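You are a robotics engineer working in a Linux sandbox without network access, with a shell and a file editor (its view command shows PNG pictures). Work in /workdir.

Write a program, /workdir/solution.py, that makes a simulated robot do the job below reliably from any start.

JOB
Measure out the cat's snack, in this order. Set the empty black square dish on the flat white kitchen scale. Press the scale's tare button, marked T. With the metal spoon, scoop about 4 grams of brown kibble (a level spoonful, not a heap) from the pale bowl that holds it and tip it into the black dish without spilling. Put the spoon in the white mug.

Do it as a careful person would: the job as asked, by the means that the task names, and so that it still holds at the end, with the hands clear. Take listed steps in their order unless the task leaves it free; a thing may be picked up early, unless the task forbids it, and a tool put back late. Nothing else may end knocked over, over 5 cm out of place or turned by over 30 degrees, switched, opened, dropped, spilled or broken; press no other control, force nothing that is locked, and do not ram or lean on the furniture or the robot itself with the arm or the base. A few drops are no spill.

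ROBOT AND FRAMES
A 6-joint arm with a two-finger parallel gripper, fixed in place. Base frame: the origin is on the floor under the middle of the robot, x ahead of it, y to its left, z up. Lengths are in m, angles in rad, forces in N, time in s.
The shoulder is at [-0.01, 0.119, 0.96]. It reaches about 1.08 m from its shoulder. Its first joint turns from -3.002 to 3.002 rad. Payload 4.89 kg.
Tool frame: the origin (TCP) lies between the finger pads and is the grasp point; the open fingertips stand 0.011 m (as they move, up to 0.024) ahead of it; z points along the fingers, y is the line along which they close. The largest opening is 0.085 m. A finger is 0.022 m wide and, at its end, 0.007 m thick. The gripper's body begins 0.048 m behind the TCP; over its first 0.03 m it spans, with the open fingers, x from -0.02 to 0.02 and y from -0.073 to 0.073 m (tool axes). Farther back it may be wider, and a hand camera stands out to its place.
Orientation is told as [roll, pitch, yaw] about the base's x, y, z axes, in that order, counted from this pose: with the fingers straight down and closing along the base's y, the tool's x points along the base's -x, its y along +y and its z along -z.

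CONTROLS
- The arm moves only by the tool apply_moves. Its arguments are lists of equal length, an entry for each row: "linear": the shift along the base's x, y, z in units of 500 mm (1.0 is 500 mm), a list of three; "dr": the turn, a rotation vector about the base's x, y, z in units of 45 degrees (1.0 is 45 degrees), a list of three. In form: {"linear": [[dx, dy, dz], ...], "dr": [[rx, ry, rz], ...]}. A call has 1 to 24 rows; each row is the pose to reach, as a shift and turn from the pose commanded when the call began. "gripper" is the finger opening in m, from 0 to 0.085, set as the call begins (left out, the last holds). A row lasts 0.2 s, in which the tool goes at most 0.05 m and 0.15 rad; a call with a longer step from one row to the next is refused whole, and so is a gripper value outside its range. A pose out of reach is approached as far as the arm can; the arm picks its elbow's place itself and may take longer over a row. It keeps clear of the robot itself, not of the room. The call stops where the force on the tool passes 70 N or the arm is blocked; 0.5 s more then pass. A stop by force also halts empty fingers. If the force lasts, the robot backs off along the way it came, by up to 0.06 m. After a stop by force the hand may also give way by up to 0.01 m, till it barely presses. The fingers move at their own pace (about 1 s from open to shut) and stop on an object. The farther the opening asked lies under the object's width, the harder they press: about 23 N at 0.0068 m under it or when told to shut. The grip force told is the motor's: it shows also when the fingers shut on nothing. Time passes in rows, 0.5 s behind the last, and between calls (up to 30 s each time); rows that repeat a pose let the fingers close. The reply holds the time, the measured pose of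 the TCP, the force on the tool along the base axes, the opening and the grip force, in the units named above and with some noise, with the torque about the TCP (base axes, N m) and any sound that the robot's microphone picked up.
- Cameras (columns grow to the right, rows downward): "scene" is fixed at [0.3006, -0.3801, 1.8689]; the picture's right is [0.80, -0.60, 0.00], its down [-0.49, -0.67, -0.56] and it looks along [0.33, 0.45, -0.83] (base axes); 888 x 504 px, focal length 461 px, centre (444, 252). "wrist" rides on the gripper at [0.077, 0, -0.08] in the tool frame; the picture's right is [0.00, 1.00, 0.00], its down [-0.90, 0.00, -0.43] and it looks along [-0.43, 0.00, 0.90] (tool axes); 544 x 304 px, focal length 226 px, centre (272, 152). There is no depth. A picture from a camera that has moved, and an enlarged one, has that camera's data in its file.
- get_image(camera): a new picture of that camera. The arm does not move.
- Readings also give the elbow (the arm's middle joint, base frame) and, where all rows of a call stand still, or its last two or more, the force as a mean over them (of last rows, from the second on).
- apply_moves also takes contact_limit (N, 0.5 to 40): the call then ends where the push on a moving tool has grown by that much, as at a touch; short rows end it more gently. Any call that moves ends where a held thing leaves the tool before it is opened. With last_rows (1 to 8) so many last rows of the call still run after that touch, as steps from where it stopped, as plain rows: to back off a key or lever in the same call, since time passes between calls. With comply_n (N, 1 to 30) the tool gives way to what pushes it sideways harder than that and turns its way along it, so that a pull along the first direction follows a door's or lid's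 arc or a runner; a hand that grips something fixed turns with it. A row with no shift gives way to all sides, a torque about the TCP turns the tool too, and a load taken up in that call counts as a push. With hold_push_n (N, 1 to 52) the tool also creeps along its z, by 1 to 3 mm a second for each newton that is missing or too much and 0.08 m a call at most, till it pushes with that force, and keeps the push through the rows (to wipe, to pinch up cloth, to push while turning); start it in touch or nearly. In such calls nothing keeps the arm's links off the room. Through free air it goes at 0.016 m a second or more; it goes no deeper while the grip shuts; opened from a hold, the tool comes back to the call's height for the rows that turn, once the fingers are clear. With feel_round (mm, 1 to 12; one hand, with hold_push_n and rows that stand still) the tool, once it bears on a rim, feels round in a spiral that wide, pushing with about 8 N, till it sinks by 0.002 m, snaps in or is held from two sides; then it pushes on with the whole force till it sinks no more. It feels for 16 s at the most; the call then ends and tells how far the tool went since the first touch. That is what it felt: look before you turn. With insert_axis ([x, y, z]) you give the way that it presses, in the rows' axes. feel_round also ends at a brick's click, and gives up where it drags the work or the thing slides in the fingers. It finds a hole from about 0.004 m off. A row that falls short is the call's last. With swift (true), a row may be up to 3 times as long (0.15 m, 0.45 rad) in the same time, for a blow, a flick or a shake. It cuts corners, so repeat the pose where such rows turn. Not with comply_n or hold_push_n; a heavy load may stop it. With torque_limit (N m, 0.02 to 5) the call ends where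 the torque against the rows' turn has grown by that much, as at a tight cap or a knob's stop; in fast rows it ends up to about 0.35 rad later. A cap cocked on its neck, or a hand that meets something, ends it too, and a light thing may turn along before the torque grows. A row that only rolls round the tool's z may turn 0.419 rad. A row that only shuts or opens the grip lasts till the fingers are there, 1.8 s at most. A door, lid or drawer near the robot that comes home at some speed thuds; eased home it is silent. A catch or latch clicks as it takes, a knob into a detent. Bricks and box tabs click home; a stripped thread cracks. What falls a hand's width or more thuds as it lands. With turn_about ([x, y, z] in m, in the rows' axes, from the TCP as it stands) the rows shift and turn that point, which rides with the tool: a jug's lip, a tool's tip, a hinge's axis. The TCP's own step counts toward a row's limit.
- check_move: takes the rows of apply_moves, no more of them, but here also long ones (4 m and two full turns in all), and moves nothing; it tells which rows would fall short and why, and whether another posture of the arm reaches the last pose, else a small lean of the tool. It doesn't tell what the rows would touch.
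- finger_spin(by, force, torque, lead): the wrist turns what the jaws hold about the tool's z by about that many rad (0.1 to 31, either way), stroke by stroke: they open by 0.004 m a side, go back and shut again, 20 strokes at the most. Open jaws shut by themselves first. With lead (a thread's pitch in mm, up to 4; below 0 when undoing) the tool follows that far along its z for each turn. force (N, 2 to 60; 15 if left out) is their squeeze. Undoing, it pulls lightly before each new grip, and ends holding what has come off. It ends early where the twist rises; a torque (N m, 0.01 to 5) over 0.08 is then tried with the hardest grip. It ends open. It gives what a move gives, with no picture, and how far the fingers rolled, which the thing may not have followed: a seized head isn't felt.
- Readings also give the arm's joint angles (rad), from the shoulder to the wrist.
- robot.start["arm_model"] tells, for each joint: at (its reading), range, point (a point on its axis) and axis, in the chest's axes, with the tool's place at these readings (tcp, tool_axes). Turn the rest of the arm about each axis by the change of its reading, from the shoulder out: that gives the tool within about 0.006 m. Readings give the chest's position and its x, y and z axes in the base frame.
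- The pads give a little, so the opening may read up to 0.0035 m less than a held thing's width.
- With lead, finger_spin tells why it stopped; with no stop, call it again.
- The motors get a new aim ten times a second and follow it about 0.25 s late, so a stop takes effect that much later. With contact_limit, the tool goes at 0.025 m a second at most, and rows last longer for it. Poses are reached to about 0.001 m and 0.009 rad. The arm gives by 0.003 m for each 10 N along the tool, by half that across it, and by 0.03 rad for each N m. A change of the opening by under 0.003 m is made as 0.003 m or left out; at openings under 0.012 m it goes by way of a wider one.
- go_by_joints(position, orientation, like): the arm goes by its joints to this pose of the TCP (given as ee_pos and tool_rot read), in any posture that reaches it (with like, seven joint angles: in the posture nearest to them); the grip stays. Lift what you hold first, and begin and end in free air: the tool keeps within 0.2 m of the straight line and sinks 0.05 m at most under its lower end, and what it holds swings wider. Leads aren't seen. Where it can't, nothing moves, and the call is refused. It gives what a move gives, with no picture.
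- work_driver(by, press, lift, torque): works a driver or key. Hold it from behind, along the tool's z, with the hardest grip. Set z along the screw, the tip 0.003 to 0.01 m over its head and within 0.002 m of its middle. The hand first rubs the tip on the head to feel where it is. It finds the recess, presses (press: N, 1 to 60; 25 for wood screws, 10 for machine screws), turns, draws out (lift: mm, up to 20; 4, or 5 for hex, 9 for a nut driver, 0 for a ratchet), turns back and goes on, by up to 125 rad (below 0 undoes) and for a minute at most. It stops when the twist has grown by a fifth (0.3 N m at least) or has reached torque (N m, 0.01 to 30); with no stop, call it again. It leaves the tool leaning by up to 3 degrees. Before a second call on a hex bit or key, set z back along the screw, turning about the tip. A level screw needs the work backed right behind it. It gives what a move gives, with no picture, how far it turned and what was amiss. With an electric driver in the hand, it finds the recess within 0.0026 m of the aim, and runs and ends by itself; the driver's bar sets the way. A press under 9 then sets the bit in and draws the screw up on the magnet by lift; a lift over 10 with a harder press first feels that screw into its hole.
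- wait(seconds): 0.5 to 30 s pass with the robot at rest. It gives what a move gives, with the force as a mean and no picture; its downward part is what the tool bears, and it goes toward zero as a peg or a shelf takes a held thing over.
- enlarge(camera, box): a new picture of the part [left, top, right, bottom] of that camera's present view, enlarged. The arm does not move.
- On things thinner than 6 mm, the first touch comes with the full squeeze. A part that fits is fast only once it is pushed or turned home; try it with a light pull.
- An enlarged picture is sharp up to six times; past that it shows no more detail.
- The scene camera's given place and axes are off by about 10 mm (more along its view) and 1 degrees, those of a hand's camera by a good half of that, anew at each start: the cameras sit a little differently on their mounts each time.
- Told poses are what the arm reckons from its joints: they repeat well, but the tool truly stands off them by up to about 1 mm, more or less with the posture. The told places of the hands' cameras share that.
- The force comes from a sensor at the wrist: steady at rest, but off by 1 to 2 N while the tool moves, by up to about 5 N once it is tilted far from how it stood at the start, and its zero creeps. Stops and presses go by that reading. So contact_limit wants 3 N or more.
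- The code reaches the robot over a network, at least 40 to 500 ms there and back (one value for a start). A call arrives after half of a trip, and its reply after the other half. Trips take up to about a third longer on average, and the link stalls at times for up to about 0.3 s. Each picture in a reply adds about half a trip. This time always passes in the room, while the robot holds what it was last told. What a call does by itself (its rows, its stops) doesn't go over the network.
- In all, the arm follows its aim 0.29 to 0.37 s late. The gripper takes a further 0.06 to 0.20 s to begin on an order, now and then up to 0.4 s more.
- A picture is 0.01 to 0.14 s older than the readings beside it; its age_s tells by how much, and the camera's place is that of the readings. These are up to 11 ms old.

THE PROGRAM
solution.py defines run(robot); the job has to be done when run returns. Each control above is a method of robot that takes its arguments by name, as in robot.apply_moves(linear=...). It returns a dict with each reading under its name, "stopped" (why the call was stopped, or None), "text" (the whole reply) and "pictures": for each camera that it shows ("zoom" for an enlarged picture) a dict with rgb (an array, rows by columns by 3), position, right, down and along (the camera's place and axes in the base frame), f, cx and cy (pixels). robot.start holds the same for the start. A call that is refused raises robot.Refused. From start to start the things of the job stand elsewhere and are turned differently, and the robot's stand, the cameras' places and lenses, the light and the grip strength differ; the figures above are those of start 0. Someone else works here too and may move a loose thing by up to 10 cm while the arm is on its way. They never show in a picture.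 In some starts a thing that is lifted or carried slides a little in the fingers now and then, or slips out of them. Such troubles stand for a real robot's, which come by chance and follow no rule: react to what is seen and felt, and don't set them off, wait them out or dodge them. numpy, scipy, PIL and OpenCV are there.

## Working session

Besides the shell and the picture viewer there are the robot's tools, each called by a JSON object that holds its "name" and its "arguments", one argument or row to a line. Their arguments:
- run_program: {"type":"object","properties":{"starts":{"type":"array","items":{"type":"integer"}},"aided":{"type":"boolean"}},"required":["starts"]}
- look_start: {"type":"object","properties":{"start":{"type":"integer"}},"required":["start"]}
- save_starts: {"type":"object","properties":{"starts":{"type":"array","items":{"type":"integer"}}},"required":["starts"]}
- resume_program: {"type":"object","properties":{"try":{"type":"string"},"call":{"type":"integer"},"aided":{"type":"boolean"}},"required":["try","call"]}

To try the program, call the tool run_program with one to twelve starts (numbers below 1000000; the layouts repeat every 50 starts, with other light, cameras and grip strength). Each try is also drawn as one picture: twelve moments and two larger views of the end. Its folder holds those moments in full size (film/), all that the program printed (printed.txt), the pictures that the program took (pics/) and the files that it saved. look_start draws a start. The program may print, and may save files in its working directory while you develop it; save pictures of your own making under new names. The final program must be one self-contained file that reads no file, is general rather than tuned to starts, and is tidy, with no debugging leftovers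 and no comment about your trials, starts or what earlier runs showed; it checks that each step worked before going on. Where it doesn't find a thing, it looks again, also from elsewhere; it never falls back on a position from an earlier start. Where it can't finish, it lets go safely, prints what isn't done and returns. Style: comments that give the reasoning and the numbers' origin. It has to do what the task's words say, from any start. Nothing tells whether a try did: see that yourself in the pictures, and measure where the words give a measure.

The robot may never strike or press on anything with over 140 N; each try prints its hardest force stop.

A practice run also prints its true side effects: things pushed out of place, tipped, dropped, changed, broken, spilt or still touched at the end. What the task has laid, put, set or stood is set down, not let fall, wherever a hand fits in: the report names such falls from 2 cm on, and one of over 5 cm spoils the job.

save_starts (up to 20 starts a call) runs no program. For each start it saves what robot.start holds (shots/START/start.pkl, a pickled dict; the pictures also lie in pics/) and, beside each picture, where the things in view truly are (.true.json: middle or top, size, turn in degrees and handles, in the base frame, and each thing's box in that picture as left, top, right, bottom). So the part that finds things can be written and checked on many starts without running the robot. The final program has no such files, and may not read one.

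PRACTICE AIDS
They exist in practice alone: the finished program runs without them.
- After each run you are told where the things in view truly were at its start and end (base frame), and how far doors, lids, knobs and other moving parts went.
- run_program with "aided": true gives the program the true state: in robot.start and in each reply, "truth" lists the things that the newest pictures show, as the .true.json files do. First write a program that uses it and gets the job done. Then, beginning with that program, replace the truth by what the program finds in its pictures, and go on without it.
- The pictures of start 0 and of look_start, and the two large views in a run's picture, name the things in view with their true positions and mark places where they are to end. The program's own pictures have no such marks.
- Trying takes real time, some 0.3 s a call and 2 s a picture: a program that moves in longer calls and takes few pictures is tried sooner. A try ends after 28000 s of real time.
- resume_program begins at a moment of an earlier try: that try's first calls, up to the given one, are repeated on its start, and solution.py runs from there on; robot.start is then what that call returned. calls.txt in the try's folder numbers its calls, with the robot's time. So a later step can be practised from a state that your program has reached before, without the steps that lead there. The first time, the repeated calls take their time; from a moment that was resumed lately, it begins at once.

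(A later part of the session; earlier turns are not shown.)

{"name": "run_program", "arguments": {
  "starts": [17,3,66,16,18,19,20,21]
}}

```text
start 17: the program ran to its end; ended at 224 s after 129 calls; force stops 0; side effects: none; picture: runs/025_start17/film.png
truly, at the start (base frame, m): feeder dish middle [0.53, 0.013, 0.932], turned 74.0 degrees; kitchen scale pan top [0.618, -0.31, 0.928], turned -90.0 degrees; kitchen scale tare button middle [0.514, -0.365, 0.929], slid to -0.0 (shut 0.0, open 0.002); dessert spoon middle [0.581, 0.406, 0.914], turned -60.0 degrees; cat bowl middle [0.57, 0.207, 0.932], turned -152.0 degrees; mug middle [0.766, 0.274, 0.96], turned -120.0 degrees
truly, at the end (base frame, m): feeder dish middle [0.619, -0.311, 0.95], turned 90.0 degrees; kitchen scale pan top [0.618, -0.31, 0.928], turned -90.0 degrees; kitchen scale tare button middle [0.514, -0.365, 0.929], slid to -0.0 (shut 0.0, open 0.002); dessert spoon middle [0.803, 0.281, 1.005], turned 28.0 degrees; cat bowl middle [0.57, 0.207, 0.932], turned -152.0 degrees; mug middle [0.766, 0.274, 0.96], turned -120.0 degrees; kitchen scale middle [0.6, -0.31, 0.919], turned -90.0 degrees; microwave door middle [0.748, -0.409, 1.046], turned to 0.0 degrees (shut 0.0, open 100.0); frother lid middle [0.735, -0.15, 1.098], turned -110.0 degrees; match box middle [0.82, -0.29, 1.184], turned -10.0 degrees; frothing jug middle [0.743, -0.128, 1.022], turned -110.0 degrees; milk frother start button middle [0.677, -0.129, 0.941], slid to -0.0 (shut 0.0, open 0.002); chocolate gift box middle [0.61, -0.54, 0.942], turned -94.0 degrees; milk frother middle [0.735, -0.15, 0.939], turned -110.0 degrees; microwave power dial middle [0.72, -0.639, 1.097],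 turned to 180.0 degrees (shut 0.0, open 180.0); microwave timer dial middle [0.72, -0.639, 1.004], turned to 0.0 degrees (shut 0.0, open 300.0)
truly, parts that move: kitchen scale tare button slides from 0 (shut) to 2 (open) mm: -0 at the start, -0 to 1.1 on the way, -0 at the end; kettle lid turns from 0 (shut) to 82 (open) degrees: -0 at the start, -0 to -0 on the way, -0 at the end; kettle switch turns from 0 (shut) to 14 (open) degrees: 0 at the start, 0 to 0 on the way, 0 at the end; milk frother start button slides from 0 (shut) to 2 (open) mm: -0 at the start, -0 to -0 on the way, -0 at the end; washing machine soap drawer slides from 0 (shut) to 200 (open) mm: 0 at the start, 0 to 0 on the way, 0 at the end; microwave door turns from 0 (shut) to 100 (open) degrees: 0 at the start, 0 to 0 on the way, 0 at the end; microwave power dial turns from 0 (shut) to 180 (open) degrees: 180 at the start, 180 to 180 on the way, 180 at the end; washing machine program dial turns from 0 (shut) to 315 (open) degrees: 0 at the start, 0 to 0 on the way, 0 at the end
Looking again: the dish is not where it was.
Done: the scale shows 4 g, and the spoon is in the mug.
counts [8]

start 3: the program ran to its end; ended at 366 s after 208 calls; force stops 0; side effects: none; picture: runs/025_start3/film.png
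truly, at the start (base frame, m): feeder dish middle [0.564, -0.173, 0.932], turned -32.0 degrees; kitchen scale pan top [0.618, -0.36, 0.928], turned -90.0 degrees; kitchen scale tare button middle [0.514, -0.415, 0.929], slid to -0.0 (shut 0.0, open 0.002); dessert spoon middle [0.567, 0.205, 0.914], turned 126.0 degrees; cat bowl middle [0.526, 0.029, 0.932], turned -101.0 degrees; mug middle [0.766, 0.224, 0.96], turned -120.0 degrees; frother lid middle [0.735, -0.2, 1.098], turned -110.0 degrees; frothing jug middle [0.743, -0.178, 1.022], turned -110.0 degrees; milk frother start button middle [0.677, -0.179, 0.941], slid to -0.0 (shut 0.0, open 0.002); kitchen scale middle [0.6, -0.36, 0.919], turned -90.0 degrees; match box middle [0.82, -0.34, 1.184], turned -10.0 degrees; milk frother middle [0.735, -0.2, 0.939], turned -110.0 degrees; microwave door middle [0.748, -0.459, 1.046], turned to 0.0 degrees (shut 0.0, open 100.0); kettle lid middle [0.818, 0.068, 1.125], turned to -0.0 degrees (shut 0.0, open 82.0)
truly, at the end (base frame, m): feeder dish middle [0.619, -0.359, 0.95], turned 0.0 degrees; kitchen scale pan top [0.618, -0.36, 0.928], turned -90.0 degrees; kitchen scale tare button middle [0.514, -0.415, 0.929], slid to -0.0 (shut 0.0, open 0.002); dessert spoon middle [0.534, 0.037, 0.957], turned -179.0 degrees; cat bowl middle [0.526, 0.029, 0.932], turned -100.0 degrees; mug middle [0.766, 0.224, 0.96], turned -120.0 degrees; frother lid middle [0.735, -0.2, 1.098], turned -110.0 degrees; frothing jug middle [0.743, -0.178, 1.022], turned -110.0 degrees; match box middle [0.82, -0.34, 1.184], turned -10.0 degrees; milk frother start button middle [0.677, -0.179, 0.941], slid to -0.0 (shut 0.0, open 0.002); milk frother middle [0.735, -0.2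, 0.939], turned -110.0 degrees; kitchen scale middle [0.6, -0.36, 0.919], turned -90.0 degrees; microwave door middle [0.748, -0.459, 1.046], turned to 0.0 degrees (shut 0.0, open 100.0); kettle lid middle [0.818, 0.068, 1.125], turned to -0.0 degrees (shut 0.0, open 82.0); kettle middle [0.802, 0.091, 1.024], turned 125.0 degrees; popcorn bag middle [0.93, -0.497, 1.212]
truly, parts that move: kitchen scale tare button slides from 0 (shut) to 2 (open) mm: -0 at the start, -0 to 1.6 on the way, -0 at the end; milk frother start button slides from 0 (shut) to 2 (open) mm: -0 at the start, -0 to -0 on the way, -0 at the end; microwave door turns from 0 (shut) to 100 (open) degrees: 0 at the start, 0 to 0 on the way, 0 at the end; kettle lid turns from 0 (shut) to 82 (open) degrees: -0 at the start, -0 to -0 on the way, -0 at the end; kettle switch turns from 0 (shut) to 14 (open) degrees: 0 at the start, 0 to 0 on the way, 0 at the end; washing machine soap drawer slides from 0 (shut) to 200 (open) mm: 0 at the start, 0 to 0 on the way, 0 at the end; washing machine program dial turns from 0 (shut) to 315 (open) degrees: 0 at the start, 0 to 0 on the way, 0 at the end; microwave timer dial turns from 0 (shut) to 300 (open) degrees: 0 at the start, 0 to 0 on the way, 0 at the end
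Looking again: the held thing slipped out.
Looking again: the bowl is not where it was.
Looking again: the bowl is not where it was.
Looking again: the bowl is not where it was.
Looking again: the held thing slipped out.
Stopping: the spoon was not found.
Not done: measuring out 4 g of kibble; putting the spoon in the mug. The scale last showed 0 g.
counts []

start 66: the program ran to its end; ended at 225 s after 127 calls; force stops 0; side effects: none; picture: runs/025_start66/film.png
truly, at the start (base frame, m): feeder dish middle [0.612, -0.144, 0.932], turned 100.0 degrees; kitchen scale pan top [0.668, -0.31, 0.928], turned -90.0 degrees; kitchen scale tare button middle [0.564, -0.365, 0.929], slid to -0.0 (shut 0.0, open 0.002); dessert spoon middle [0.577, 0.384, 0.914], turned -35.0 degrees; cat bowl middle [0.629, 0.04, 0.932], turned -96.0 degrees; mug middle [0.816, 0.274, 0.96], turned -120.0 degrees
truly, at the end (base frame, m): feeder dish middle [0.67, -0.31, 0.95], turned 90.0 degrees; kitchen scale pan top [0.668, -0.31, 0.928], turned -90.0 degrees; kitchen scale tare button middle [0.564, -0.365, 0.929], slid to -0.0 (shut 0.0, open 0.002); dessert spoon middle [0.853, 0.283, 1.003], turned 13.0 degrees; cat bowl middle [0.629, 0.039, 0.932], turned -96.0 degrees; mug middle [0.816, 0.274, 0.96], turned -120.0 degrees; kitchen scale middle [0.65, -0.31, 0.919], turned -90.0 degrees; microwave door middle [0.798, -0.409, 1.046], turned to 0.0 degrees (shut 0.0, open 100.0); frother lid middle [0.785, -0.15, 1.098], turned -110.0 degrees; match box middle [0.87, -0.29, 1.184], turned -10.0 degrees; frothing jug middle [0.793, -0.128, 1.022], turned -110.0 degrees; milk frother start button middle [0.727, -0.129, 0.941], slid to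 -0.0 (shut 0.0, open 0.002); chocolate gift box middle [0.66, -0.54, 0.942], turned -94.0 degrees; milk frother middle [0.785, -0.15, 0.939], turned -110.0 degrees; microwave power dial middle [0.77, -0.639, 1.097], turned to 180.0 degrees (shut 0.0, open 180.0); microwave timer dial middle [0.77, -0.639, 1.004], turned to 0.0 degrees (shut 0.0, open 300.0)
truly, parts that move: kitchen scale tare button slides from 0 (shut) to 2 (open) mm: -0 at the start, -0 to 1.5 on the way, -0 at the end; kettle lid turns from 0 (shut) to 82 (open) degrees: -0 at the start, -0 to -0 on the way, -0 at the end; milk frother start button slides from 0 (shut) to 2 (open) mm: -0 at the start, -0 to -0 on the way, -0 at the end; washing machine soap drawer slides from 0 (shut) to 200 (open) mm: 0 at the start, 0 to 0 on the way, 0 at the end; microwave door turns from 0 (shut) to 100 (open) degrees: 0 at the start, 0 to 0 on the way, 0 at the end; microwave power dial turns from 0 (shut) to 180 (open) degrees: 180 at the start, 180 to 180 on the way, 180 at the end; washing machine program dial turns from 0 (shut) to 315 (open) degrees: 0 at the start, 0 to 0 on the way, 0 at the end; microwave turntable turns from 0 (shut) to 90 (open) degrees: 0 at the start, 0 to 0 on the way, 0 at the end
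Looking again: the dish is not where it was.
Done: the scale shows 4 g, and the spoon is in the mug.
counts [8]

start 16: the program ran to its end; ended at 254 s after 125 calls; force stops 0; side effects: none; picture: runs/025_start16/film.png
truly, at the start (base frame, m): feeder dish middle [0.612, -0.144, 0.932], turned 100.0 degrees; kitchen scale pan top [0.668, -0.31, 0.928], turned -90.0 degrees; kitchen scale tare button middle [0.564, -0.365, 0.929], slid to -0.0 (shut 0.0, open 0.002); dessert spoon middle [0.577, 0.384, 0.914], turned -35.0 degrees; cat bowl middle [0.629, 0.04, 0.932], turned -96.0 degrees; mug middle [0.816, 0.274, 0.96], turned -120.0 degrees
truly, at the end (base frame, m): feeder dish middle [0.669, -0.309, 0.95], turned 90.0 degrees; kitchen scale pan top [0.668, -0.31, 0.928], turned -90.0 degrees; kitchen scale tare button middle [0.564, -0.365, 0.929], slid to -0.0 (shut 0.0, open 0.002); cat bowl middle [0.629, 0.04, 0.932], turned -96.0 degrees; mug middle [0.816, 0.274, 0.96], turned -120.0 degrees; kitchen scale middle [0.65, -0.31, 0.919], turned -90.0 degrees; microwave door middle [0.798, -0.409, 1.046], turned to 0.0 degrees (shut 0.0, open 100.0); frother lid middle [0.785, -0.15, 1.098], turned -110.0 degrees; match box middle [0.87, -0.29, 1.184], turned -10.0 degrees; frothing jug middle [0.793, -0.128, 1.022], turned -110.0 degrees; milk frother start button middle [0.727, -0.129, 0.941], slid to -0.0 (shut 0.0, open 0.002); chocolate gift box middle [0.66, -0.54, 0.942], turned -94.0 degrees; milk frother middle [0.785, -0.15, 0.939], turned -110.0 degrees; microwave power dial middle [0.77, -0.639, 1.097], turned to 180.0 degrees (shut 0.0, open 180.0); microwave timer dial middle [0.77, -0.639, 1.004],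 turned to 0.0 degrees (shut 0.0, open 300.0); washing machine power button middle [0.566, -0.27, 0.748], slid to -0.0 (shut 0.0, open 0.002)
truly, parts that move: kitchen scale tare button slides from 0 (shut) to 2 (open) mm: -0 at the start, -0 to 1.3 on the way, -0 at the end; kettle lid turns from 0 (shut) to 82 (open) degrees: -0 at the start, -0 to -0 on the way, -0 at the end; milk frother start button slides from 0 (shut) to 2 (open) mm: -0 at the start, -0 to -0 on the way, -0 at the end; washing machine soap drawer slides from 0 (shut) to 200 (open) mm: 0 at the start, 0 to 0 on the way, 0 at the end; microwave door turns from 0 (shut) to 100 (open) degrees: 0 at the start, 0 to 0 on the way, 0 at the end; washing machine power button slides from 0 (shut) to 2 (open) mm: -0 at the start, -0 to -0 on the way, -0 at the end; microwave power dial turns from 0 (shut) to 180 (open) degrees: 180 at the start, 180 to 180 on the way, 180 at the end; washing machine program dial turns from 0 (shut) to 315 (open) degrees: 0 at the start, 0 to 0 on the way, 0 at the end
Done: the scale shows 4 g, and the spoon is in the mug.
counts [7, 8]

start 18: the program ran to its end; ended at 252 s after 152 calls; force stops 0; side effects: none; picture: runs/025_start18/film.png
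truly, at the start (base frame, m): feeder dish middle [0.577, -0.032, 0.932], turned -22.0 degrees; kitchen scale pan top [0.668, -0.26, 0.928], turned -90.0 degrees; kitchen scale tare button middle [0.564, -0.315, 0.929], slid to -0.0 (shut 0.0, open 0.002); dessert spoon middle [0.63, 0.27, 0.914], turned -90.0 degrees; cat bowl middle [0.576, 0.166, 0.932], turned -7.0 degrees; mug middle [0.816, 0.324, 0.96], turned -120.0 degrees
truly, at the end (base frame, m): feeder dish middle [0.669, -0.259, 0.95], turned 0.0 degrees; kitchen scale pan top [0.668, -0.26, 0.928], turned -90.0 degrees; kitchen scale tare button middle [0.564, -0.315, 0.929], slid to -0.0 (shut 0.0, open 0.002); dessert spoon middle [0.581, 0.177, 0.957], turned 178.0 degrees; cat bowl middle [0.576, 0.166, 0.932], turned -7.0 degrees; mug middle [0.816, 0.324, 0.96], turned -120.0 degrees; short glass middle [0.73, 0.78, 0.946], turned -90.0 degrees; dish brush middle [0.86, 0.66, 0.928], turned -20.0 degrees; small tray middle [0.835, 0.36, 0.916], turned -85.0 degrees; kitchen roll middle [1.025, 0.435, 1.025], turned -90.0 degrees; kettle lid middle [0.868, 0.168, 1.125], turned to -0.0 degrees (shut 0.0, open 82.0); kettle switch middle [0.918, 0.266, 0.948], turned to 0.0 degrees (shut 0.0, open 14.0); dishwasher program dial middle [0.468, 0.572, 0.767], turned to 0.0 degrees (shut 0.0, open 240.0); kettle middle [0.852, 0.191, 1.024], turned 125.0 degrees
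truly, parts that move: kitchen scale tare button slides from 0 (shut) to 2 (open) mm: -0 at the start, -0 to 1.6 on the way, -0 at the end; kettle lid turns from 0 (shut) to 82 (open) degrees: -0 at the start, -0 to -0 on the way, -0 at the end; milk frother start button slides from 0 (shut) to 2 (open) mm: -0 at the start, -0 to -0 on the way, -0 at the end; washing machine program dial turns from 0 (shut) to 315 (open) degrees: 0 at the start, 0 to 0 on the way, 0 at the end; microwave door turns from 0 (shut) to 100 (open) degrees: 0 at the start, 0 to 0 on the way, 0 at the end; microwave power dial turns from 0 (shut) to 180 (open) degrees: 180 at the start, 180 to 180 on the way, 180 at the end; microwave timer dial turns from 0 (shut) to 300 (open) degrees: 0 at the start, 0 to 0 on the way, 0 at the end; washing machine power button slides from 0 (shut) to 2 (open) mm: -0 at the start, -0 to -0 on the way, -0 at the end
Looking again: the dish is not where it was.
Looking again: the held thing slipped out.
Looking again: the bowl is not where it was.
Looking again: the held thing slipped out.
Stopping: the arm was stopped on its way.
Not done: measuring out 4 g of kibble; putting the spoon in the mug. The scale last showed 0 g.
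counts []

start 19: the program ran to its end; ended at 211 s after 116 calls; force stops 0; side effects: none; picture: runs/025_start19/film.png
truly, at the start (base frame, m): feeder dish middle [0.515, -0.108, 0.932], turned 174.0 degrees; kitchen scale pan top [0.618, -0.31, 0.928], turned -90.0 degrees; kitchen scale tare button middle [0.514, -0.365, 0.929], slid to -0.0 (shut 0.0, open 0.002); dessert spoon middle [0.585, 0.266, 0.914], turned 80.0 degrees; cat bowl middle [0.564, 0.116, 0.932], turned -153.0 degrees; mug middle [0.766, 0.274, 0.96], turned -120.0 degrees; kettle lid middle [0.818, 0.118, 1.125], turned to -0.0 degrees (shut 0.0, open 82.0)
truly, at the end (base frame, m): feeder dish middle [0.619, -0.31, 0.95], turned 180.0 degrees; kitchen scale pan top [0.618, -0.31, 0.928], turned -90.0 degrees; kitchen scale tare button middle [0.514, -0.365, 0.929], slid to -0.0 (shut 0.0, open 0.002); dessert spoon middle [0.796, 0.285, 0.995], turned -4.0 degrees; cat bowl middle [0.564, 0.116, 0.932], turned -153.0 degrees; mug middle [0.766, 0.274, 0.96], turned -120.0 degrees; kitchen scale middle [0.6, -0.31, 0.919], turned -90.0 degrees; microwave door middle [0.748, -0.409, 1.046], turned to 0.0 degrees (shut 0.0, open 100.0); frother lid middle [0.735, -0.15, 1.098], turned -110.0 degrees; match box middle [0.82, -0.29, 1.184], turned -10.0 degrees; frothing jug middle [0.743, -0.128, 1.022], turned -110.0 degrees; milk frother start button middle [0.677, -0.129, 0.941], slid to -0.0 (shut 0.0, open 0.002); chocolate gift box middle [0.61, -0.54, 0.942], turned -94.0 degrees; milk frother middle [0.735, -0.15, 0.939], turned -110.0 degrees; microwave power dial middle [0.72, -0.639, 1.097], turned to 180.0 degrees (shut 0.0, open 180.0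); microwave timer dial middle [0.72, -0.639, 1.004], turned to 0.0 degrees (shut 0.0, open 300.0)
truly, parts that move: kitchen scale tare button slides from 0 (shut) to 2 (open) mm: -0 at the start, -0 to 1.5 on the way, -0 at the end; kettle lid turns from 0 (shut) to 82 (open) degrees: -0 at the start, -0 to -0 on the way, -0 at the end; kettle switch turns from 0 (shut) to 14 (open) degrees: 0 at the start, 0 to 0 on the way, 0 at the end; milk frother start button slides from 0 (shut) to 2 (open) mm: -0 at the start, -0 to -0 on the way, -0 at the end; washing machine soap drawer slides from 0 (shut) to 200 (open) mm: 0 at the start, 0 to 0 on the way, 0 at the end; microwave door turns from 0 (shut) to 100 (open) degrees: 0 at the start, 0 to 0 on the way, 0 at the end; microwave power dial turns from 0 (shut) to 180 (open) degrees: 180 at the start, 180 to 180 on the way, 180 at the end; microwave timer dial turns from 0 (shut) to 300 (open) degrees: 0 at the start, 0 to 0 on the way, 0 at the end
Done: the scale shows 4 g, and the spoon is in the mug.
counts [8]

start 20: the program ran to its end; ended at 734 s after 395 calls; force stops 0; side effects: none; picture: runs/025_start20/film.png
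truly, at the start (base frame, m): feeder dish middle [0.618, -0.137, 0.932], turned -103.0 degrees; kitchen scale pan top [0.668, -0.31, 0.928], turned -90.0 degrees; kitchen scale tare button middle [0.564, -0.365, 0.929], slid to -0.0 (shut 0.0, open 0.002); dessert spoon middle [0.633, 0.349, 0.914], turned -157.0 degrees; cat bowl middle [0.598, 0.086, 0.932], turned -132.0 degrees; mug middle [0.816, 0.274, 0.96], turned -120.0 degrees; frother lid middle [0.785, -0.15, 1.098], turned -110.0 degrees; frothing jug middle [0.793, -0.128, 1.022], turned -110.0 degrees; milk frother start button middle [0.727, -0.129, 0.941], slid to -0.0 (shut 0.0, open 0.002); kettle lid middle [0.868, 0.118, 1.125], turned to -0.0 degrees (shut 0.0, open 82.0); milk frother middle [0.785, -0.15, 0.939], turned -110.0 degrees
truly, at the end (base frame, m): feeder dish middle [0.669, -0.31, 0.95], turned -90.0 degrees; dessert spoon middle [0.634, 0.36, 0.914], turned -157.0 degrees; cat bowl middle [0.598, 0.086, 0.932], turned -132.0 degrees; mug middle [0.816, 0.274, 0.96], turned -120.0 degrees; small tray middle [0.835, 0.31, 0.916], turned -85.0 degrees; kettle middle [0.852, 0.141, 1.024], turned 125.0 degrees; kettle lid middle [0.868, 0.118, 1.125], turned to -0.0 degrees (shut 0.0, open 82.0); kettle switch middle [0.918, 0.216, 0.948], turned to 0.0 degrees (shut 0.0, open 14.0); kettle base middle [0.87, 0.115, 0.921], turned 125.0 degrees; dish brush middle [0.86, 0.61, 0.928], turned -20.0 degrees; kitchen roll middle [1.025, 0.385, 1.025], turned -90.0 degrees; washing machine soap drawer middle [0.649, 0.061, 0.758], slid to 0.0 (shut 0.0, open 0.2)
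truly, parts that move: kitchen scale tare button slides from 0 (shut) to 2 (open) mm: -0 at the start, -0 to 1.3 on the way, -0 at the end; milk frother start button slides from 0 (shut) to 2 (open) mm: -0 at the start, -0 to -0 on the way, -0 at the end; kettle lid turns from 0 (shut) to 82 (open) degrees: -0 at the start, -0 to -0 on the way, -0 at the end; washing machine soap drawer slides from 0 (shut) to 200 (open) mm: 0 at the start, 0 to 0 on the way, 0 at the end; microwave door turns from 0 (shut) to 100 (open) degrees: 0 at the start, 0 to 0 on the way, 0 at the end; microwave power dial turns from 0 (shut) to 180 (open) degrees: 180 at the start, 180 to 180 on the way, 180 at the end; microwave turntable turns from 0 (shut) to 90 (open) degrees: 0 at the start, 0 to 0 on the way, 0 at the end; microwave timer dial turns from 0 (shut) to 300 (open) degrees: 0 at the start, 0 to 0 on the way, 0 at the end
Looking again: the bowl is not where it was.
Looking again: the bowl is not where it was.
Looking again: the bowl is not where it was.
Looking again: the bowl is not where it was.
Looking again: the bowl is not where it was.
Looking again: the bowl is not where it was.
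Looking again: the bowl is not where it was.
Looking again: the bowl is not where it was.
Looking again: the bowl is not where it was.
Looking again: the bowl is not where it was.
Looking again: the bowl is not where it was.
Looking again: the bowl is not where it was.
Stopping: too many setbacks.
Not done: measuring out 4 g of kibble; putting the spoon in the mug. The scale last showed 0 g.
counts []

start 21: the program ran to its end; ended at 172 s after 96 calls; force stops 0; side effects: none; picture: runs/025_start21/film.png
truly, at the start (base frame, m): feeder dish middle [0.531, -0.085, 0.932], turned -93.0 degrees; kitchen scale pan top [0.618, -0.31, 0.928], turned -90.0 degrees; kitchen scale tare button middle [0.514, -0.365, 0.929], slid to -0.0 (shut 0.0, open 0.002); dessert spoon middle [0.554, 0.235, 0.914], turned 97.0 degrees; cat bowl middle [0.566, 0.094, 0.932], turned -130.0 degrees; mug middle [0.766, 0.274, 0.96], turned -120.0 degrees; kitchen scale middle [0.6, -0.31, 0.919], turned -90.0 degrees; frother lid middle [0.735, -0.15, 1.098], turned -110.0 degrees; microwave door middle [0.748, -0.409, 1.046], turned to 0.0 degrees (shut 0.0, open 100.0); match box middle [0.82, -0.29, 1.184], turned -10.0 degrees; frothing jug middle [0.743, -0.128, 1.022], turned -110.0 degrees; milk frother start button middle [0.677, -0.129, 0.941], slid to -0.0 (shut 0.0, open 0.002); chocolate gift box middle [0.61, -0.54, 0.942], turned -94.0 degrees
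truly, at the end (base frame, m): feeder dish middle [0.62, -0.31, 0.95], turned -90.0 degrees; kitchen scale pan top [0.618, -0.31, 0.928], turned -90.0 degrees; kitchen scale tare button middle [0.514, -0.365, 0.929], slid to -0.0 (shut 0.0, open 0.002); dessert spoon middle [0.564, 0.121, 0.955], turned 180.0 degrees; cat bowl middle [0.566, 0.094, 0.932], turned -130.0 degrees; mug middle [0.766, 0.274, 0.96], turned -120.0 degrees; frother lid middle [0.735, -0.15, 1.098], turned -110.0 degrees; frothing jug middle [0.743, -0.128, 1.022], turned -110.0 degrees; kettle lid middle [0.818, 0.118, 1.125], turned to -0.0 degrees (shut 0.0, open 82.0); milk frother start button middle [0.677, -0.129, 0.941], slid to -0.0 (shut 0.0, open 0.002); kettle middle [0.802, 0.141, 1.024], turned 125.0 degrees; milk frother middle [0.735, -0.15, 0.939], turned -110.0 degrees; match box middle [0.82, -0.29, 1.184], turned -10.0 degrees; kettle base middle [0.82, 0.115, 0.921], turned 125.0 degrees; kitchen scale middle [0.6, -0.31, 0.919], turned -90.0 degrees; kettle switch middle [0.868, 0.216, 0.948], turned to 0.0 degrees (shut 0.0, open 14.0)
truly, parts that move: kitchen scale tare button slides from 0 (shut) to 2 (open) mm: -0 at the start, -0 to 1.6 on the way, -0 at the end; microwave door turns from 0 (shut) to 100 (open) degrees: 0 at the start, 0 to 0 on the way, 0 at the end; milk frother start button slides from 0 (shut) to 2 (open) mm: -0 at the start, -0 to -0 on the way, -0 at the end; kettle lid turns from 0 (shut) to 82 (open) degrees: -0 at the start, -0 to -0 on the way, -0 at the end; kettle switch turns from 0 (shut) to 14 (open) degrees: 0 at the start, 0 to 0 on the way, 0 at the end; microwave power dial turns from 0 (shut) to 180 (open) degrees: 180 at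 the start, 180 to 180 on the way, 180 at the end; microwave turntable turns from 0 (shut) to 90 (open) degrees: 0 at the start, 0 to 0 on the way, 0 at the end; microwave timer dial turns from 0 (shut) to 300 (open) degrees: 0 at the start, 0 to 0 on the way, 0 at the end
Looking again: the held thing slipped out.
Stopping: the spoon was not found.
Not done: measuring out 4 g of kibble; putting the spoon in the mug. The scale last showed 0 g.
counts []
```

```bash
cd /workdir && ls && wc -l src/* && cat src/a_head.py src/b_view.py
```

```text
build.sh
dev
pics
runs
shots
solution.py
src
start0
view
   70 src/a_head.py
  224 src/b_view.py
  120 src/c_scale.py
  148 src/d_things.py
  221 src/f_hand.py
  564 src/g_job.py
 1347 total
"""Measure out the cat's snack: dish on the scale, tare, 4 g of kibble, spoon in the mug.

Everything is found with the hand camera, which is first calibrated on the scale's
display. Each thing is looked at again just before it is used, since it may have been
moved, and each step is checked by the grip's opening, a picture or the display.

Lengths are in m and angles in rad. The things' sizes were measured in rectified
pictures of them; heights count from the worktop.
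"""
import copy
from collections import namedtuple

import cv2
import numpy as np
from scipy import ndimage
from scipy.optimize import least_squares
from scipy.spatial.transform import Rotation

UP = np.array([0.0, 0.0, 1.0])
DEG = np.pi / 180

# The hand, in the tool's frame (from the robot's description).
CAMERA_AT = np.array([0.077, 0.0, -0.08])
CAMERA_AXES = np.array([[0.0, -0.9026, -0.4305], [1.0, 0.0, 0.0], [0.0, -0.4305, 0.9026]])
CAMERA_SIZE = np.array([544, 304])
FINGER_REACH = 0.024            # shut fingertips, ahead of the TCP
WIDE_OPEN = 0.085

# A worktop's usual height. It only aims the first search; the true one is measured.
USUAL_WORKTOP = 0.90


class Trouble(Exception):
    """A step that cannot be finished."""


class Setback(Exception):
    """Something has slipped or moved: free the hand, look afresh and go on."""


def level(heading):
    """The level unit vector at this heading from the base's x."""
    return np.array([np.cos(heading), np.sin(heading), 0.0])


def turned(heading):
    """The rotation by this heading about the vertical."""
    return Rotation.from_rotvec(heading * UP).as_matrix()


def tool_axes(heading, dip=0.0):
    """Tool axes with x (the camera's side) at this heading, dipping below the level.

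    Without dip the fingers point straight down; heading pi is the pose that the
    robot's orientation readings count from.
    """
    x = np.cos(dip) * level(heading) - np.sin(dip) * UP
    z = -np.cos(dip) * UP - np.sin(dip) * level(heading)
    return np.column_stack([x, np.cross(z, x), z])


def wrapped(angle, period=2 * np.pi):
    """The angle brought to within half a period of zero."""
    return (angle + period / 2) % period - period / 2


def flat_distance(a, b):
    return float(np.hypot(a[0] - b[0], a[1] - b[1]))


# ---------------------------------------------------------------------------------------
# Pictures

def told_axes(picture):
    return np.column_stack([picture["right"], picture["down"], picture["along"]])


class View:
    """A picture with its camera's geometry.

    `mount` corrects the told camera pose: a shift and a rotation vector in the camera's
    own axes.
    """

    def __init__(self, picture, mount):
        told = told_axes(picture)
        self.picture = picture
        self.origin = np.asarray(picture["position"]) + told @ mount[:3]
        self.axes = told @ Rotation.from_rotvec(mount[3:]).as_matrix()
        self.f = picture["f"]
        self.centre = np.array([picture["cx"], picture["cy"]]) - 0.5
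        self.rgb = np.asarray(picture["rgb"], np.float32)
        self.clear = np.ones(self.rgb.shape[:2], np.uint8)

    def hide(self, points):
        """Count what lies behind the hull of these points as out of sight."""
        hull = cv2.convexHull(np.round(self.pixels(points)).astype(np.int32))
        cv2.fillConvexPoly(self.clear, hull, 0)

    def pixels(self, points):
        local = (np.asarray(points) - self.origin) @ self.axes
        return self.centre + self.f * local[..., :2] / np.maximum(local[..., 2:], 0.005)

    def on_plane(self, pixels, z):
        """Where the rays through these pixels meet the level plane at height z."""
        slopes = (np.asarray(pixels) - self.centre) / self.f
        rays = np.concatenate([slopes, np.ones_like(slopes[..., :1])], -1) @ self.axes.T
        return self.origin + rays * ((z - self.origin[2]) / rays[..., 2])[..., None]

    def colours(self, points):
        """The colours at a 2-D array of points, and which of the points are in sight."""
        uv = self.pixels(points).astype(np.float32)
        rgb = cv2.remap(self.rgb, uv, None, cv2.INTER_LINEAR, borderMode=cv2.BORDER_REPLICATE)
        return rgb, cv2.remap(self.clear, uv, None, cv2.INTER_NEAREST) > 0

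    def pixel_size(self, point):
        return float(np.linalg.norm(point - self.origin)) / self.f

    def in_frame(self, origin, axes):
        """The same picture, for points that are given in another frame."""
        other = copy.copy(self)
        other.origin, other.axes = (self.origin - origin) @ axes, axes.T @ self.axes
        return other


def level_grid(centre, half, step):
    """Points of a level square about the centre: rows run along x, columns along y."""
    n = int(round(half / step))
    offsets = np.arange(-n, n + 1) * step
    return np.stack(np.broadcast_arrays(centre[0] + offsets[:, None],
                                        centre[1] + offsets[None, :], centre[2]), -1)


def grey(rgb):
    return rgb.mean(-1)


# Colour features are logarithms, so that exposure and colour cast only add a constant,
# which drops out of every comparison between a thing and what surrounds it. The added
# 10 grey levels keep the grain of dark parts small.

def brightness(rgb):
    return np.log(grey(rgb) + 10)


def warmth(rgb):
    """Red over blue: about 0 for steel and china, 0.4 for the wood, over 1 for kibble."""
    return np.log(rgb[..., 0] + 10) - np.log(rgb[..., 2] + 10)


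def greenness(rgb):
    """About 0.13 for the scale's display, and near 0 for wood and for white."""
    logs = np.log(rgb + 10)
    return logs[..., 1] - (logs[..., 0] + logs[..., 2]) / 2


# A found thing: the middle of its foot, its heading, and the share of its visible
# outline that the picture bears out.
Found = namedtuple("Found", "at heading score")


class Outline:
    """A thing's outline seen from above, to be fitted to the edges in a picture.

    `rings` are (inset, height) pairs: the outline, drawn in by so much, at that height;
    the first is the rim. `feature` is a colour feature that rises by at least `step`
    along the normals. For a shiny thing, a step in brightness either way counts too.
    """

    def __init__(self, points, normals, rings, feature, step, shiny=False):
        flat = np.zeros(len(points))
        self.normals = np.column_stack([normals, flat])
        self.rings = np.array([np.column_stack([points - inset * normals, flat + height])
                               for inset, height in rings])
        self.feature, self.step, self.shiny = feature, step, shiny

    def search(self, view, centre, half, headings=(0.0,), count=6):
        """Fits at the likeliest places within `half` of the centre, the best first.

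        The rim is slid over a level picture of the feature's slopes. The slopes are
        capped, so that many faint edges that agree outvote a single strong one.
        """
        cell, rim = 0.002, self.rings[0]
        margin = int(np.linalg.norm(rim[:, :2], axis=1).max() / cell) + 2
        grid = level_grid(centre + rim[:, 2].mean() * UP, half + margin * cell, cell)
        rgb, seen = view.colours(grid)
        slopes = np.array([3 * ndimage.gaussian_filter(self.feature(rgb), 1.2, order=order)
                           for order in ((1, 0), (0, 1))]) * seen
        slopes /= np.maximum(np.hypot(*slopes), self.step)
        votes = []
        for heading in headings:
            kernels = np.zeros((2 * margin + 1, 2 * margin + 1, 2), np.float32)
            cells = np.round((rim @ turned(heading).T)[:, :2] / cell).astype(int) + margin
            np.add.at(kernels, tuple(cells.T), (self.normals @ turned(heading).T)[:, :2])
            votes.append(sum(cv2.filter2D(slopes[i], -1, kernels[..., i]) for i in (0, 1)))
        votes = np.array(votes)[:, margin:-margin, margin:-margin]
        best = votes.max(0)
        peaks = np.argwhere(best == ndimage.maximum_filter(best, 9))
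        fits = [self.fit(view, np.append(grid[row + margin, column + margin, :2], centre[2]),
                         headings[votes[:, row, column].argmax()])
                for row, column in peaks[np.argsort(-best[tuple(peaks.T)])[:count]]]
        return sorted(fits, key=lambda found: -found.score)

    def silhouette(self, view, at, heading):
        """Points and normals of the outline, each on the ring that shows outermost."""
        normals = self.normals @ turned(heading).T
        rings = at + self.rings @ turned(heading).T
        outermost = outward_slope(view, rings, normals).argmax(0)
        return rings[outermost, np.arange(len(normals))], normals

    def edges(self, view, at, heading, reach):
        """For each point of the silhouette: the offset of the sharpest rise within reach,
        whether that rise is high enough, and whether the point is in sight."""
        points, normals = self.silhouette(view, at, heading)
        blur = max(view.pixel_size(at), reach / 8)
        offsets = np.arange(-reach - 3 * blur, reach + 3 * blur, blur / 4)
        rgb, seen = view.colours(points[:, None] + normals[:, None] * offsets[:, None])
        # Scaled so that a sharp step gives its own height.
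        rise, brighter = (10 * ndimage.gaussian_filter1d(feature(rgb), 4, order=1, mode="nearest")
                          for feature in (self.feature, brightness))
        rise += 0.5 * self.shiny * np.abs(brighter)
        rise[:, np.abs(offsets) > reach] = -np.inf
        # A logarithm rises fastest on an edge's dark side, so the plain colours place it.
        change = ndimage.gaussian_filter1d(rgb, 4, axis=1, order=1, mode="nearest")
        near = np.abs(offsets - offsets[rise.argmax(1), None]) <= 1.5 * blur
        steepest = (np.linalg.norm(change, axis=-1) * near).argmax(1)
        return (points, normals, offsets[steepest], rise.max(1) > self.step,
                seen[:, np.abs(offsets) < min(reach, 0.003)].all(1))

    def fit(self, view, at, heading, reaches=(0.006, 0.004, 0.003), lifted=False):
        """Pull the outline onto the picture's edges, looking less far each round.

        For a `lifted` thing the height is fitted, by its size, in place of the heading.
        """
        at = np.array(at, float)
        for reach in reaches:
            points, normals, offsets, sharp, seen = self.edges(view, at, heading, reach)
            use = sharp & seen
            if use.sum() < 0.3 * len(use):
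                return Found(at, heading, 0.0)
            third = (outward_slope(view, points, normals) if lifted
                     else np.cross(points - at, normals)[:, 2])
            design = np.column_stack([normals[:, :2], third])[use]
            change = robust_solution(design, offsets[use], reach / 5)
            at += change * (1, 1, lifted)
            heading += 0.0 if lifted else change[2]
        _, _, offsets, sharp, seen = self.edges(view, at, heading, 0.004)
        near = np.abs(offsets) < 0.001 + view.pixel_size(at)
        return Found(at, heading, (sharp & seen & near).sum() / max(seen.sum(), 0.6 * len(seen)))

    def contrast(self, view, found, inset, drop=0.0):
        """Brightness and warmth inside the rim, less those 8 mm outside the silhouette."""
        points, normals = self.silhouette(view, found.at, found.heading)
        inside = found.at + self.rings[0] @ turned(found.heading).T - inset * normals - drop * UP
        rgb, seen = view.colours(np.array([inside, points + 0.008 * normals]))
        inner, outer = rgb[:, seen.all(0) | ~seen.all(0).any()]
        return brightness(inner) - brightness(outer), warmth(inner) - warmth(outer)


def outward_slope(view, points, normals):
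    """How far the rays to these points run along the normals for each metre of descent."""
    rays = points - view.origin
    return (rays * normals).sum(-1) / -rays[..., 2]


def robust_solution(design, values, scale, prior=1e-6):
    """Least squares in which values off by much more than `scale` hardly count."""
    solution = np.zeros(design.shape[1])
    for width in (8, 4, 2, 1, 1, 1):
        weights = 1 / (1 + ((design @ solution - values) / (width * scale)) ** 2) ** 2
        weighted = design.T * weights
        solution = np.linalg.solve(weighted @ design + prior * np.eye(len(solution)),
                                   weighted @ values)
    return solution


def rounded_box(half_x, half_y, radius, spacing):
    """Points and outward normals round a box with rounded corners (or round a circle)."""
    points, normals = [], []
    for quarter in range(4):
        out, along = level(quarter * np.pi / 2)[:2], level((quarter + 1) * np.pi / 2)[:2]
        depth, half = (half_x, half_y) if quarter % 2 == 0 else (half_y, half_x)
        count = int(2 * (half - radius) / spacing)
        for share in (np.arange(count) + 0.5) / max(count, 1):
            points.append(out * depth + along * (half - radius) * (2 * share - 1))
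            normals.append(out)
        count = int(radius * np.pi / 2 / spacing)
        for share in (np.arange(count) + 0.5) / max(count, 1):
            normal = level((quarter + share) * np.pi / 2)[:2]
            points.append(out * (depth - radius) + along * (half - radius) + normal * radius)
            normals.append(normal)
    return np.array(points), np.array(normals)
```

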